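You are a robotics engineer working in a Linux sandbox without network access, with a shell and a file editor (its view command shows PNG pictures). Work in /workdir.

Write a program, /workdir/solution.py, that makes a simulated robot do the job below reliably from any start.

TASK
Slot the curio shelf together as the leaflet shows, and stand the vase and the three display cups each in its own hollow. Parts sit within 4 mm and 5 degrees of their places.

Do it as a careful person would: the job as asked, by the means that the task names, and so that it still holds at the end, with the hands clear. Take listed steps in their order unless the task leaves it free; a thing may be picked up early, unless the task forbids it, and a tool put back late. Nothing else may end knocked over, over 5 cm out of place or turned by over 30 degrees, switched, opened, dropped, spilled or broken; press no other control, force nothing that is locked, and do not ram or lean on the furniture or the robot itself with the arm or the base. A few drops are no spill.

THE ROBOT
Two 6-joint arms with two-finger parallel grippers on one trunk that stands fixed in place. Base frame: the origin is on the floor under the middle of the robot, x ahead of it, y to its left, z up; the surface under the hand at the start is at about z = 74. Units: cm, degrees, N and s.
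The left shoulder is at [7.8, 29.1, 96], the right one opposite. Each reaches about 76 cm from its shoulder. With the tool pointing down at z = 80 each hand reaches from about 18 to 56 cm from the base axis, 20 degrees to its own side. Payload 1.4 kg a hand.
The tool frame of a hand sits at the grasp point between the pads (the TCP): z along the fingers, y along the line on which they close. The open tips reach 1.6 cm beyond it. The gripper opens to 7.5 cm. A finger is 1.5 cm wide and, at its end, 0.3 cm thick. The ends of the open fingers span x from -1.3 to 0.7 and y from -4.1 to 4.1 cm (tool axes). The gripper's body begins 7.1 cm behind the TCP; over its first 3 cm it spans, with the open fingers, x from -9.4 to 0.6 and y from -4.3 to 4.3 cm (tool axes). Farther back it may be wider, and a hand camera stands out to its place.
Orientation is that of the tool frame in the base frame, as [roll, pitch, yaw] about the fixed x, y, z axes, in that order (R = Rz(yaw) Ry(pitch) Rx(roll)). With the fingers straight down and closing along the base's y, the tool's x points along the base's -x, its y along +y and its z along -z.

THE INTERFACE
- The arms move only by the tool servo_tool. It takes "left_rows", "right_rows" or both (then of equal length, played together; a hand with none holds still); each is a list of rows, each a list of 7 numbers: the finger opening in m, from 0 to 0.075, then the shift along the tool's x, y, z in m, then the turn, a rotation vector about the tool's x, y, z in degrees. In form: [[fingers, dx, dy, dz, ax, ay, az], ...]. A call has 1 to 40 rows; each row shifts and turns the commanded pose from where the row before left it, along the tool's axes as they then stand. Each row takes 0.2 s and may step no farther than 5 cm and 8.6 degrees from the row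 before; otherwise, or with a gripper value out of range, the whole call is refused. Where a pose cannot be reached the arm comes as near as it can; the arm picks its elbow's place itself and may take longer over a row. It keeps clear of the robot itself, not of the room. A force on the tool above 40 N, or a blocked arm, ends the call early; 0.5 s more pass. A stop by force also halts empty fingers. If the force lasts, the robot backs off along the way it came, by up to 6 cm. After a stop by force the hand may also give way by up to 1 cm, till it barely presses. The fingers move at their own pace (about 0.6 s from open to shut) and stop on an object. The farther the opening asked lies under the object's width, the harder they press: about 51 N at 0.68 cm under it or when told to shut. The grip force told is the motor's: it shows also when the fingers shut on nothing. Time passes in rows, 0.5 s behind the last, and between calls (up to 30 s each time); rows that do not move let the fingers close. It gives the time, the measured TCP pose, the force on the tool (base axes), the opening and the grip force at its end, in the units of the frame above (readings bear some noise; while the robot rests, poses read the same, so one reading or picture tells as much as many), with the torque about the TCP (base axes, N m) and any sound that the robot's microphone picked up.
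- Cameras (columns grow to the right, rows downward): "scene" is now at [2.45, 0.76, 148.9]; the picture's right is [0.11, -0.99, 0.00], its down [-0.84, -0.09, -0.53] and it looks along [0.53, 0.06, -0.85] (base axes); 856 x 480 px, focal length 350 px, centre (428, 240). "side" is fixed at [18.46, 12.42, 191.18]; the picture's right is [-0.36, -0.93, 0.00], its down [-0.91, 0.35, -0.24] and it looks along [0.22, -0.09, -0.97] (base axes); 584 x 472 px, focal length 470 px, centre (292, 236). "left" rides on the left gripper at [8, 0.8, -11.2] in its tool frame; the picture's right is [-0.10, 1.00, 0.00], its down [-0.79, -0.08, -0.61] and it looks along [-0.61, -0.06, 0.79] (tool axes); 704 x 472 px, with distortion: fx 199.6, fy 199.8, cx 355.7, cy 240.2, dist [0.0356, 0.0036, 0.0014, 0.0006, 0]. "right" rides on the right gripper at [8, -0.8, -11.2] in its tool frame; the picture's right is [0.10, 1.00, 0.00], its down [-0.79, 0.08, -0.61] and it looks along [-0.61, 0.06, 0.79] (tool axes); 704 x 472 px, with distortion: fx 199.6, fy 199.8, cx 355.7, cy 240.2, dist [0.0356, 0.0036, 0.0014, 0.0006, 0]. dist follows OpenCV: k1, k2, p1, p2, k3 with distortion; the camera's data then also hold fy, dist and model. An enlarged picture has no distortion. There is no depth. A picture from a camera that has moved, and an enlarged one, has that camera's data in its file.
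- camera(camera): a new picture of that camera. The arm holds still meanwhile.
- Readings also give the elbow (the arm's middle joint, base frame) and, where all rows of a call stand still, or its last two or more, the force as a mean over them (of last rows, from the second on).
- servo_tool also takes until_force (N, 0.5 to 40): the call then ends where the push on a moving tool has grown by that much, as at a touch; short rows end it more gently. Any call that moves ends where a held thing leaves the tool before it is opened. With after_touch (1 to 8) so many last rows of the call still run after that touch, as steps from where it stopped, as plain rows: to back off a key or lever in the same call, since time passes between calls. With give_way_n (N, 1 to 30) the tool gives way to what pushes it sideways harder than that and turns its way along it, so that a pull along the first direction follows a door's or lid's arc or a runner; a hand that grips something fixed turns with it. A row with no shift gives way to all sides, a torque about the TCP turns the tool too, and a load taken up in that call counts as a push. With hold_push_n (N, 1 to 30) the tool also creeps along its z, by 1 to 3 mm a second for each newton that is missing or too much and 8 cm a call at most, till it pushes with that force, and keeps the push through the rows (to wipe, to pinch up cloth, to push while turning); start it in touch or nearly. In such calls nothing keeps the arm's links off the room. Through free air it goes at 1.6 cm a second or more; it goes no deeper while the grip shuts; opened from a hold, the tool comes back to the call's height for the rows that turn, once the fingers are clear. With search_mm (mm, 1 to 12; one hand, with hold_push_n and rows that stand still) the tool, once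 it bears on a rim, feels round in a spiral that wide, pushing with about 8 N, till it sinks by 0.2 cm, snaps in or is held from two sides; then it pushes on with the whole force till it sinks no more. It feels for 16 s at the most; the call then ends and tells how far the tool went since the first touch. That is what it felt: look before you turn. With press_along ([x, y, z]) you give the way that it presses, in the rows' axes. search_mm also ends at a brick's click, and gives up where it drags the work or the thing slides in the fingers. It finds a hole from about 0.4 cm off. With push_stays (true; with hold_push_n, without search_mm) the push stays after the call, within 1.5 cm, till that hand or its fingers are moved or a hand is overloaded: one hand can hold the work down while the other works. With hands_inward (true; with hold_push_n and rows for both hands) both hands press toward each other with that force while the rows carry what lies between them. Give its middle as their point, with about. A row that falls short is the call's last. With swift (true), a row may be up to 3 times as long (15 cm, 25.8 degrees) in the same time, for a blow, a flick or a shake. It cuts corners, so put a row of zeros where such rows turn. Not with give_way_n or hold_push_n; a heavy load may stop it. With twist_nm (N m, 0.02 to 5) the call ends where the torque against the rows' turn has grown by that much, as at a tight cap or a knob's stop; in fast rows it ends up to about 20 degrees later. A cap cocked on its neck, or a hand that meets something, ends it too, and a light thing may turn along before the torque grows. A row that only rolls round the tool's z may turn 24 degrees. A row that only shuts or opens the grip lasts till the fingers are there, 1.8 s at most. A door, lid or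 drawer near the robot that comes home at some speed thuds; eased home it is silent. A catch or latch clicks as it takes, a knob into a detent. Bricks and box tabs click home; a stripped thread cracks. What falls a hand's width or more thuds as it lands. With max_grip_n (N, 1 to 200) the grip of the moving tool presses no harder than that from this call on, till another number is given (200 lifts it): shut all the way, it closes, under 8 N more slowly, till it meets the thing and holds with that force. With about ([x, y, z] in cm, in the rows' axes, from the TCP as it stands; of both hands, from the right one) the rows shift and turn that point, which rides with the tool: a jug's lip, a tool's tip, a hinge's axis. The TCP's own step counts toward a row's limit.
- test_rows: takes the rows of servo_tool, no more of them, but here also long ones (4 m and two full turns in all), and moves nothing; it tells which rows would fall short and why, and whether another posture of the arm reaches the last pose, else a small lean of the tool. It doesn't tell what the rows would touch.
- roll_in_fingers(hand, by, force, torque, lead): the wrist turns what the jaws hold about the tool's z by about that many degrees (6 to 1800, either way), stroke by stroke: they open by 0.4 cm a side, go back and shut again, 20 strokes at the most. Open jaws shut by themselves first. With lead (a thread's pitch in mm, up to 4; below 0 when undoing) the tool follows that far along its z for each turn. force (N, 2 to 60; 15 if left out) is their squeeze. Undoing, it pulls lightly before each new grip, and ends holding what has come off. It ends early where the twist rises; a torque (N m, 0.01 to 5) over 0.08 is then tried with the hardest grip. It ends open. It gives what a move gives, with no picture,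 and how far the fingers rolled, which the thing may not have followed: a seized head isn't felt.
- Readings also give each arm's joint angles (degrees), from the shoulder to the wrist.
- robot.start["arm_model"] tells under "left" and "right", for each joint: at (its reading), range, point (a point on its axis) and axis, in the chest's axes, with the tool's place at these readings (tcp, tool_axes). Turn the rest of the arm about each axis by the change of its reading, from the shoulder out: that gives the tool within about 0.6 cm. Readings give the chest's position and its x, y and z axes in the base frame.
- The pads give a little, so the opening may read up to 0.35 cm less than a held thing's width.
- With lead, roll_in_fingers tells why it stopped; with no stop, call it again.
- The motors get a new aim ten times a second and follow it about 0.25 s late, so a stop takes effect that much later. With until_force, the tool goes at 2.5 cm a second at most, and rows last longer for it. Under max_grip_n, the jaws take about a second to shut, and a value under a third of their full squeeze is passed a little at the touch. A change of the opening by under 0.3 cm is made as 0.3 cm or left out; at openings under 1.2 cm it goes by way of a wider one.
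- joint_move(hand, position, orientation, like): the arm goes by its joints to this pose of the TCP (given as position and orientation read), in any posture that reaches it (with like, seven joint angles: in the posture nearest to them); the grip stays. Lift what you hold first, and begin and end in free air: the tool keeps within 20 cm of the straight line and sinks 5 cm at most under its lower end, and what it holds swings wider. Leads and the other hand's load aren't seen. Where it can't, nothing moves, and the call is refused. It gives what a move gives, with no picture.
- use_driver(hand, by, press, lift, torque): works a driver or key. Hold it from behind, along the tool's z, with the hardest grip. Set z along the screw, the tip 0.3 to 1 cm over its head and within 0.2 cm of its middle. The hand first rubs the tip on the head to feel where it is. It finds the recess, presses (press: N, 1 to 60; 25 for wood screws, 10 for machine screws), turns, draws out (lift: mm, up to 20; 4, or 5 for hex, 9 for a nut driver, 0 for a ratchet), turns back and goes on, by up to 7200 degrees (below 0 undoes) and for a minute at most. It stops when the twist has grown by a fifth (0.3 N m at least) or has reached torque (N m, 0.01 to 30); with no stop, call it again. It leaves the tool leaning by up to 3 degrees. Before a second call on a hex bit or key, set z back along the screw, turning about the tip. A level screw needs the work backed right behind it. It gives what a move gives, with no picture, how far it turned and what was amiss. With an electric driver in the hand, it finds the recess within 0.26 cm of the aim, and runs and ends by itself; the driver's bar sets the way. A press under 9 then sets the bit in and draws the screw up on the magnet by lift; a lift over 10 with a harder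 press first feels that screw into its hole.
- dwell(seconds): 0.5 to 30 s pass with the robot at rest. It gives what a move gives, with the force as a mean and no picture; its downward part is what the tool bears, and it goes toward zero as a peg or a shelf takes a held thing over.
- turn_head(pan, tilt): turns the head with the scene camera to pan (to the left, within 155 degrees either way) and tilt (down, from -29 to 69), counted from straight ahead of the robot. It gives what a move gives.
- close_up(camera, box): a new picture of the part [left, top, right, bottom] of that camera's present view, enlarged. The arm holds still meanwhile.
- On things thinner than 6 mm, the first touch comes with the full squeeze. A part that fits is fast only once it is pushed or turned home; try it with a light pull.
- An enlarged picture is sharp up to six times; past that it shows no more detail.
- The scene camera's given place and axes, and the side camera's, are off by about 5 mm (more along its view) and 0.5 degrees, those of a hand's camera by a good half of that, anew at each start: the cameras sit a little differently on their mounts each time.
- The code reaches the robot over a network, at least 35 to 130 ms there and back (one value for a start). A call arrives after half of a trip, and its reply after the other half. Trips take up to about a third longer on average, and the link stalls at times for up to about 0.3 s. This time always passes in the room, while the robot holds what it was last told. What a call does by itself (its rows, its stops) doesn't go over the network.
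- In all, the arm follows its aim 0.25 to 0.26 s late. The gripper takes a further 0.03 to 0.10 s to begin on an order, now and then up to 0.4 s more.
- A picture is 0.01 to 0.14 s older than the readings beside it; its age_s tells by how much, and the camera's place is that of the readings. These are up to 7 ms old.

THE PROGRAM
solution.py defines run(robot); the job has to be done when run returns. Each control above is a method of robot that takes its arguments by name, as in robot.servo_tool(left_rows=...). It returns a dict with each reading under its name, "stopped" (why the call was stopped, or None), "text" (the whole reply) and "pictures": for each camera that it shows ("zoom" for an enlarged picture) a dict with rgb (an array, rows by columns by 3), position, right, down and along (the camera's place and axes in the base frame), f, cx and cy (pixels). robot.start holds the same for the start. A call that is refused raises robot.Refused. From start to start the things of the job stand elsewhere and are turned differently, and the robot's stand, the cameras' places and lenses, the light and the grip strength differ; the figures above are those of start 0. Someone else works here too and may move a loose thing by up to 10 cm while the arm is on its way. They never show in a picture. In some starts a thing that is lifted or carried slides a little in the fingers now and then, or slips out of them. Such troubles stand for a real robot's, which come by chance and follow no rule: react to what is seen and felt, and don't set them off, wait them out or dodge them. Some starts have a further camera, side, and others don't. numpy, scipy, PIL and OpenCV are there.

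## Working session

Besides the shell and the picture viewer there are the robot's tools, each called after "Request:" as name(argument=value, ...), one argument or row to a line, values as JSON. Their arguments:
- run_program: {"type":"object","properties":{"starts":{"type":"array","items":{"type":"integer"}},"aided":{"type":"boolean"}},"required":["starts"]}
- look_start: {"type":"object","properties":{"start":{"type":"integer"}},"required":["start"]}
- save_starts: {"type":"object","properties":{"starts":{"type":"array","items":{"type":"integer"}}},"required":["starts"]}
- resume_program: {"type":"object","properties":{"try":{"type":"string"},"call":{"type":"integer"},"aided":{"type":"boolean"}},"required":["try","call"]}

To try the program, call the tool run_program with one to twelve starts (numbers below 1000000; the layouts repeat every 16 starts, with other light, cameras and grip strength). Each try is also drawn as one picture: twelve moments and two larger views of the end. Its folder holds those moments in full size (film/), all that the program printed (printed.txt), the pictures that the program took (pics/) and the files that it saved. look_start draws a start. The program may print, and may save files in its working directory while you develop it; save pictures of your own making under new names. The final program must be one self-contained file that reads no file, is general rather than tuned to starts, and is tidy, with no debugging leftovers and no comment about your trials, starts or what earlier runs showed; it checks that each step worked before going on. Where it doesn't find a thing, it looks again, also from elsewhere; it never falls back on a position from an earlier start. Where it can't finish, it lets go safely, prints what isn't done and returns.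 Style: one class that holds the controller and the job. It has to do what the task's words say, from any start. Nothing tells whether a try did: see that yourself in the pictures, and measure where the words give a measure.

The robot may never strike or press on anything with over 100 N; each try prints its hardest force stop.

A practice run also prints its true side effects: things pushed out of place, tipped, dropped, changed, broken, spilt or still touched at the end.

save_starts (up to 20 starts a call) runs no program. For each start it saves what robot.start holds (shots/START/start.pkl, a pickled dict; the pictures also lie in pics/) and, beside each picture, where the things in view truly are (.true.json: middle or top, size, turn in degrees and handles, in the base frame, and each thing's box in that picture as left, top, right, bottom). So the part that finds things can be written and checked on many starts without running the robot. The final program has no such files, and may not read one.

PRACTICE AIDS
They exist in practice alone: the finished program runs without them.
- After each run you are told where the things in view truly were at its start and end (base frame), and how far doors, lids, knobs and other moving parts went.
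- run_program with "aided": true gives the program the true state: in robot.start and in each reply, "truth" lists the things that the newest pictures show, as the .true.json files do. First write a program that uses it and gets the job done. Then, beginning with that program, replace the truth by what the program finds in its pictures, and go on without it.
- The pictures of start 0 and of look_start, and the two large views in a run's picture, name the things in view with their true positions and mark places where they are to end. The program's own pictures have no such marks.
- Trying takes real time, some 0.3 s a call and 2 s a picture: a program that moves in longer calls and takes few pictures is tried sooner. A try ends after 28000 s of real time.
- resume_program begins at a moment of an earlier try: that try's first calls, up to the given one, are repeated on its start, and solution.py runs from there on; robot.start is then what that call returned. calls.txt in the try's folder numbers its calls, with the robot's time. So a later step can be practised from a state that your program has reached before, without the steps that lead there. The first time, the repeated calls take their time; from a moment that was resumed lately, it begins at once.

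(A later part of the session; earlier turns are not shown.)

```bash
cd /workdir; ls; wc -l src/*.py
```

```text
__pycache__
build.py
dbg.py
dev.py
dev_solution.py
devjob.py
dry.py
e1.py
e2.py
ed1.py
ed2.py
ed3.py
ed4.py
ed5.py
ev.py
ev2.py
exp1.py
ins.py
job.py
kin.py
lib0.py
mont.py
pics
plan_view.py
reach.py
rp.py
runs
seq.py
shots
sl.py
solution.py
src
src_v1
src_v2
src_v3
start0
sub.py
sweep.npy
t1.py
t10.py
t11.py
t12.py
t13.py
t14.py
t15.py
t16.py
t17.py
t18.py
t19.py
t2.py
t20.py
t21.py
t22.py
t23.py
t24.py
t25.py
t26.py
t27.py
t28.py
t29.py
t3.py
t30.py
t31.py
t4.py
t5.py
t6.py
t7.py
t8.py
t9.py
tc.py
tk.py
tl.py
tl2.py
tr.py
ts.py
v
vis.py
  182 src/a_geometry.py
  361 src/b_shapes.py
  134 src/c_vision.py
  478 src/e_world.py
  184 src/f_arms.py
  181 src/g_plan.py
  332 src/h_job.py
 1852 total
```

```bash
cd /workdir; cat src/h_job.py
```

```text
    # ------------------------------------------------------------------ looking

    def look_around(self):
        """Surveys the table from the head, with both arms out of the way."""
        for side in SIDES:
            self.park(side)
        if "scene" not in self.local:
            self.note(self.robot.turn_head(pan=0, tilt=57))
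            picture = self.robot.camera(camera="scene")["pictures"]["scene"]
            self.lenses["scene"] = make_view("scene", picture)
            self.put("scene", picture_pose(picture))
            self.scene_doubt = spread((0.5, 0.5, 1), 0.5)
        self.survey(self.panorama())

    def look_from_hands(self, names):
        """Seeks those of these parts that the head doesn't see with the hands' cameras."""
        for side, joints in product(SIDES, VANTAGES):
            if set(names) - set(self.local) and not self.family(side):
                self.park(OTHER[side])
                self.travel(side, joints)
                view, doubt = self.picture(side, WORK_AREA, 1), self.hand_doubt(side)[0]
                self.best_fit([view], {side: doubt}, side,
                              [self.local[side]] + self.guesses(view, side, 2 * doubt))
                self.find_missing(view, self.table_tints(view))

    def pinched(self, name):
        """Whether a hand holds the part by its two flat faces, which lays them on the pads."""
        return self.parent[name] in SIDES and self.arms[self.parent[name]].grip.width == THICKNESS

    def prior(self, name):
        """How far a part may be from where the model has it, if nothing has happened to it."""
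        if self.pinched(name):
            return levered(PINCHED, self.local[name][:3, 3]) + SLIPPERY * (name in BOARDS)
        if self.parent[name] in SIDES or name in self.strays:
            return HELD
        return SEATED if self.parent[name] else STILL if name == "plinth" else LYING

    def look(self, side, name, around=None):
        """Fits the hand, a part and all else in sight to a new picture from that hand; with
        further points to show around the part, also to one from the head."""
        points = carry(self.pose(name), SHAPES[name].cloud)
        points = points if around is None else np.vstack([points, around])
        points = (points + 3 * np.vstack([np.eye(3), -np.eye(3)])[:, None]).reshape(-1, 3)
        views = [self.picture(side, points, 2)]
        if around is not None:
            views.append(self.picture("scene", points, 5))
        return self.observe(views, side, name)

    def observe(self, views, side, name):
        hands = {s: self.hand_doubt(s)[0] for s in SIDES if s == side or s == self.parent[name]}
        for step, part in self.built.items():
            self.local[part] = seat(step)
        priors = {**hands, **{n: self.prior(n) for n in self.parts() if n != "leaflet"},
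                  "scene": HEAD_PLAY}
        result = self.best_fit(views, priors, side,
                               [self.local[side]] + self.guesses(views[0], side, 2 * hands[side]))
        if self.pinched(name):
            result = self.refit(views, priors, name, result, levered(SWUNG, self.local[name][:3, 3]), 0.03)
        held = self.parent[name] in SIDES
        wider = SLID if held else UNSEATED if self.parent[name] else NUDGED
        for gain, enough in ((1, 0.85 if held else 0.65), (5, 0.55)):
            if self.agreement(result, [name]) < enough:
                result = self.refit(views, {**priors, name: priors[name] + wider / 9}, name, result,
                                    gain * wider, 0.1)
        if self.pinched(name) and self.parent[name] == side and self.agreement(result, [name]) > FOUND:
            self.centre_camera(side, name)
        for s in hands:
            self.learn_hand(s, result.covariance[s])
        return result

    def centre_camera(self, side, name):
        """Places a hand's camera on its mount so that it sees a pinched part midway."""
        normal = self.local[name][:3, 0 if name in UPRIGHTS else 2]
        aside = shift(y=-normal @ self.local[name][:3, 3] / normal[1])
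        for rider in (name, f"{side} camera"):
            self.local[rider] = aside @ self.local[rider]
        self.local[side] = self.local[side] @ inv(aside)

    # ------------------------------------------------------------------ handling

    def grip_miss(self, side, name):
        """Looks how the hand stands off its grip on a part, in the axes of that grip."""
        result = self.look(side, name, np.empty((0, 3)) if self.parent[name] in SIDES else None)
        if self.agreement(result, [name]) < FOUND - 0.1 or self.belied(result, self.parent[name]):
            raise Trouble(f"the {name} isn't where it was")
        return offset(SAME, inv(self.pose(name) @ self.arms[side].grip.pose) @ self.pose(side))

    def take(self, side, name, grip):
        """Closes the hand on a part, where it lies or where the other hand holds it."""
        arm = self.arms[side]
        arm.grip, arm.opening = grip, grip.opening
        standoff = 3 if name in BOARDS and self.parent[name] not in SIDES else 4.5
        above = self.headroom(side, name, grip)
        for attempt in range(6):
            hand = self.pose(name) @ grip.pose
            self.move(side, shift(z=above) @ hand @ shift(z=-standoff), hand[:3, 2])
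            miss = self.grip_miss(side, name)
            if not above and norm(miss[:2]) < 0.2 + 0.04 * attempt and norm(miss[3:]) < 1.2 * DEGREE:
                break
            above = 0
        for _ in range(2):
            self.glide(side, -miss[2] * self.pose(side)[:3, 2])
            miss = self.grip_miss(side, name)
            if miss[2] > -0.3:
                break
        if miss[2] < -0.75:
            raise Trouble(f"the {side} hand doesn't get to the {name}")
        self.set_fingers(side, 0, max_grip_n=20 if name in VESSELS else 200)
        if not self.holds(side):
            raise Trouble(f"the {side} hand has no hold of the {name}")
        self.strays.pop(name, None)
        self.attach(name, side)
        if self.pinched(name):
            normal = self.local[name][:3, 0 if name in UPRIGHTS else 2]
            self.local[name] = twist([0, 0, 0, *np.cross(normal, Y * np.sign(normal[1]))]) @ self.local[name]
        self.local[name] = shift(y=-(self.local[name] @ grip.pose)[1, 3]) @ self.local[name]

    def let_go(self, side):
        """Opens the hand and draws it back along its fingers."""
        self.set_fingers(side, self.arms[side].grip.opening)
        self.glide(side, -5 * self.pose(side)[:3, 2], speed=0.9)

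    def check_hold(self, side, name):
        """Looks how a part sits in the fingers."""
        if not self.holds(side) or self.belied(self.look(side, name), name):
            raise Trouble(f"the {name} isn't in the {side} hand as it should be")

    def pick(self, side, name, grip):
        self.park(OTHER[side])
        self.take(side, name, grip)
        self.glide(side, 4 * Z)
        self.check_hold(side, name)

    def hand_over(self, name, plan):
        giver, taker = plan.side, OTHER[plan.side]
        hand = plan.meeting @ inv(self.local[name])
        self.move(giver, hand, hand[:3, 2])
        self.check_hold(giver, name)
        self.take(taker, name, plan.next_grip)
        self.let_go(giver)
        self.park(giver)
        self.check_hold(taker, name)

    def target(self, step):
        """Where a step's part has to go, given how the parts under it stand."""
        kind, x, z, below = STEPS[step]
        shifts = [np.zeros(3)] * (not below)
        for k in below:
            contact = np.array([STEPS[k][1] if kind in BOARDS else x, 0, z + 0.7])
            shifts.append(carry(self.local[self.built[k]] @ inv(seat(k)), contact)[0] - contact)
        return self.pose("plinth") @ shift(*np.mean(shifts, 0)) @ seat(step)

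    def miss(self, side, name, target, under):
        """Looks where a part's feet are against their places, and how the part leans."""
        shown = [(name, target())] + [(other, self.pose(other)) for other in under if other != "plinth"]
        result = self.look(side, name, np.vstack([carry(pose, SHAPES[n].cloud) for n, pose in shown]))
        for lost in filter(lambda n: self.belied(result, n), [name] + ["plinth"] * ("plinth" in under)):
            raise Trouble(f"the {lost} isn't where it should be")
        gaps = carry(self.pose(name), feet(name)) - carry(target(), feet(name))
        return SimpleNamespace(gaps=gaps, aside=norm(gaps[:, :2], axis=1).max(), above=gaps[:, 2].max(),
                               leaning=lean(inv(target()) @ self.pose(name)))

    def press(self, side, name, gaps, force, entered):
        """Works a part to and fro and bears on it, most on its higher foot. One that has
        entered is led down, one that hasn't toward its place."""
        points, time = carry(self.pose(name), feet(name)), np.linspace(0, 1, 31)
        middle, half = points.mean(0), (points[0] - points[1]) / 2
        length = max(norm(half), 3)
        home = -np.r_[gaps.mean(0), np.cross(half, gaps[0] - gaps[1]) / 2 / length ** 2]
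        home *= [0, 0, 1, 0, 0, 0] if entered else [1, 1, 0, 0, 0, 1]
        sway = np.zeros((len(time), 6))
        sway[:, [0, 1, 5]] = np.c_[np.cos(6 * np.pi * time), np.sin(6 * np.pi * time),
                                   np.sin(4 * np.pi * time) / 2 / length]
        sway *= (0.3 if entered else 0.6) * np.sqrt(np.abs(np.sin(np.pi * time)))[:, None]
        motions = shift(*middle) @ twist(np.outer(np.minimum(2 * time, 1), home) + sway) @ shift(*-middle)
        share = np.clip(3 * (gaps[0, 2] - gaps[1, 2]), -1, 1) * min(1, 30 / force / length)
        self.bear_down(side, motions, middle + share * half, force)

    def line_up(self, side, name, target, under, entry):
        """Brings a held part to rest just over where it enters; gives its height."""
        for attempt in range(6):
            hover = shift(*self.lead, entry + (0.6 if attempt else 2.5)) @ target()
            self.move(side, hover @ inv(self.local[name]), -Z)
            miss = self.miss(side, name, target, under)
            aside = norm(miss.gaps[:, :2] - self.lead, axis=1).max()
            if attempt and aside < 0.1 + 0.03 * attempt and miss.leaning < 1 + 0.2 * attempt:
                break
        return miss.gaps[:, 2].mean()

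    def lower(self, side, name, target, under):
        """Lowers a held part onto its target; tells whether it went down."""
        entry = 0 if not under else HOLLOW_DEPTH if name in VESSELS else TENON
        height = self.line_up(side, name, target, under, entry)
        self.sink(side, carry(self.pose(name), feet(name)).mean(0), height - entry + 0.55)
        miss = landing = self.miss(side, name, target, under)
        if not under:
            return miss.above < 0.8
        for force in (2, 3) if name in VESSELS else (3, 6, 10):
            entered = miss.above < entry - 0.25
            if miss.above < 0.2 + 0.1 * (name not in VESSELS) or miss.aside > (0.9 if entered or force < 6 else 0.3):
                break
            self.press(side, name, miss.gaps, force, entered)
            miss = self.miss(side, name, target, under)
        if (miss.above < 0.25 and miss.aside < 0.3) if name in VESSELS else (miss.above < 0.8 and miss.aside < 0.9):
            return True
        self.lead = np.clip(self.lead - 0.7 * landing.gaps.mean(0)[:2] + self.rng.normal(0, 0.1, 2), -0.6, 0.6)
        self.lift_off(side, name, target)
        return False

    def lift_off(self, side, name, target):
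        """Sets a part straight about its higher foot, so that nothing wedges, and lifts it."""
        pivot = shift(*max(carry(self.pose(name), feet(name)), key=lambda point: point[2]))
        straight = pivot @ twist(offset(self.pose(name), target()) * [0, 0, 0, 1, 1, 0]) @ inv(pivot)
        motions = np.array([SAME, straight, shift(z=1.5) @ straight, shift(z=3) @ straight])
        self.play(side, paced(SIDES[side], self.follow(side, motions), 0.4), trust=1)

    def place(self, name, base, target, below=()):
        """Tries to put a held part at the pose that `target` gives; tells whether it sits there."""
        side, under = self.parent[name], [base, *below] if base else []
        costs = self.placing_costs(side, name, target() @ symmetries(name), [self.present_grip(name)], base)
        self.local[name] = self.local[name] @ inv(symmetries(name)[costs.argmin()])
        if not self.lower(side, name, target, under):
            self.misses += 1
            if self.misses > 2:
                self.arms[side].snags.append(self.pose(side))
            return False
        self.misses, self.lead = 0, FIRST_LEAD
        self.put(name, inv(self.pose(base)) @ target(), base)
        self.let_go(side)
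        miss = self.miss(side, name, target, under)
        if base and (miss.aside > 0.35 or np.abs(miss.gaps[:, 2]).max() > 0.3 or miss.leaning > 4.5):
            self.strays[name] = self.pose(name)
            raise Trouble(f"the {name} doesn't sit right")
        return True

    def move_aside(self, name):
        """Brings a part from an awkward spot to one near the robot."""
        if self.parent[name] not in SIDES:
            side, costs = min(self.taking_costs(name).items(), key=lambda item: item[1].min())
            if not np.isfinite(costs.min()):
                raise Trouble(f"the {name} is out of reach")
            self.pick(side, name, GRIPS[name][costs.argmin()])
        for _ in range(3):
            base, spot = self.free_spot(name)
            if self.place(name, base, lambda: self.pose(base) @ spot):
                return self.look_around()
        raise Trouble(f"the {name} can't be put down")

    def waiting(self, names):
        return [name for name in names if name in self.local and name not in self.built.values()]

    def do_step(self, step):
        """Brings the part of one of the leaflet's steps to its place."""
        self.look_from_hands(["plinth", *parts_for(step)])
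        if step in self.built:
            return
        names = self.waiting(parts_for(step))
        if not names or "plinth" not in self.local:
            raise Trouble(f"the {'plinth' if names else STEPS[step][0]} is nowhere to be seen")
        held = [n for n in self.waiting(GRIPS) if self.parent[n] in SIDES]
        coming = placed(self.target(step), SHAPES[names[0]].solids)
        for name in held or self.waiting(GRIPS):
            if name not in names and (held or self.in_reach(name) and not self.in_reach(name, coming)):
                self.move_aside(name)
        name, plan = min(((n, self.plan(n, self.target(step))) for n in names),
                         key=lambda pair: (pair[0] not in held, pair[0] not in self.strays, pair[1].cost))
        for move in range(10):
            if plan.cost > (DETOUR_COST if move == 0 else 1e9):
                self.move_aside(name)
            elif self.parent[name] not in SIDES:
                self.pick(plan.side, name, plan.grip)
            elif plan.next_grip:
                self.hand_over(name, plan)
            elif self.place(name, "plinth", lambda: self.target(step), [self.built[k] for k in STEPS[step][3]]):
                self.built[step] = name
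                for arm in self.arms.values():
                    arm.snags.clear()
                return
            plan = self.plan(name, self.target(step))
        raise Trouble(f"the {name} doesn't get into its place")

    def back_off(self):
        """Draws both hands away from the work, with what they still hold."""
        for side in sorted(SIDES, key=self.family):
            arm = self.arms[side]
            if not arm.parked:
                arm.snags.append(self.pose(side))
            if self.family(side) and self.holds(side):
                self.glide(side, 3 * Z)
                continue
            for name in self.family(side):
                self.lose(name)
            if arm.grip and not arm.parked:
                self.let_go(side)

    def work(self):
        """Does the steps in their order, till a last look shows them all done."""
        tries, troubled = np.zeros(len(STEPS)), False
        for _ in range(4 * len(STEPS)):
            try:
                if troubled:
                    self.back_off()
                self.look_around()
                steps = [step for step in self.ready_steps() if tries[step] < MOST_TRIES]
                if not steps:
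                    return
                tries[steps[0]] += 1
                self.do_step(steps[0])
                troubled = False
            except (Trouble, self.robot.Refused) as trouble:
                print(f"Setback: {trouble}.")
                troubled = True

    def clear_hand(self, side):
        """Sets down what a hand still holds, and parks the arm."""
        for name in self.family(side):
            with suppress(Trouble, self.robot.Refused):
                self.move_aside(name)
        with suppress(Trouble, self.robot.Refused):
            self.park(side)

    def run(self):
        self.work()
        for side in SIDES:
            self.clear_hand(side)
        if self.open_steps():
            print("Not in place:", ", ".join(STEPS[step][0] for step in self.open_steps()))


def run(robot):
    CurioShelfJob(robot).run()
```

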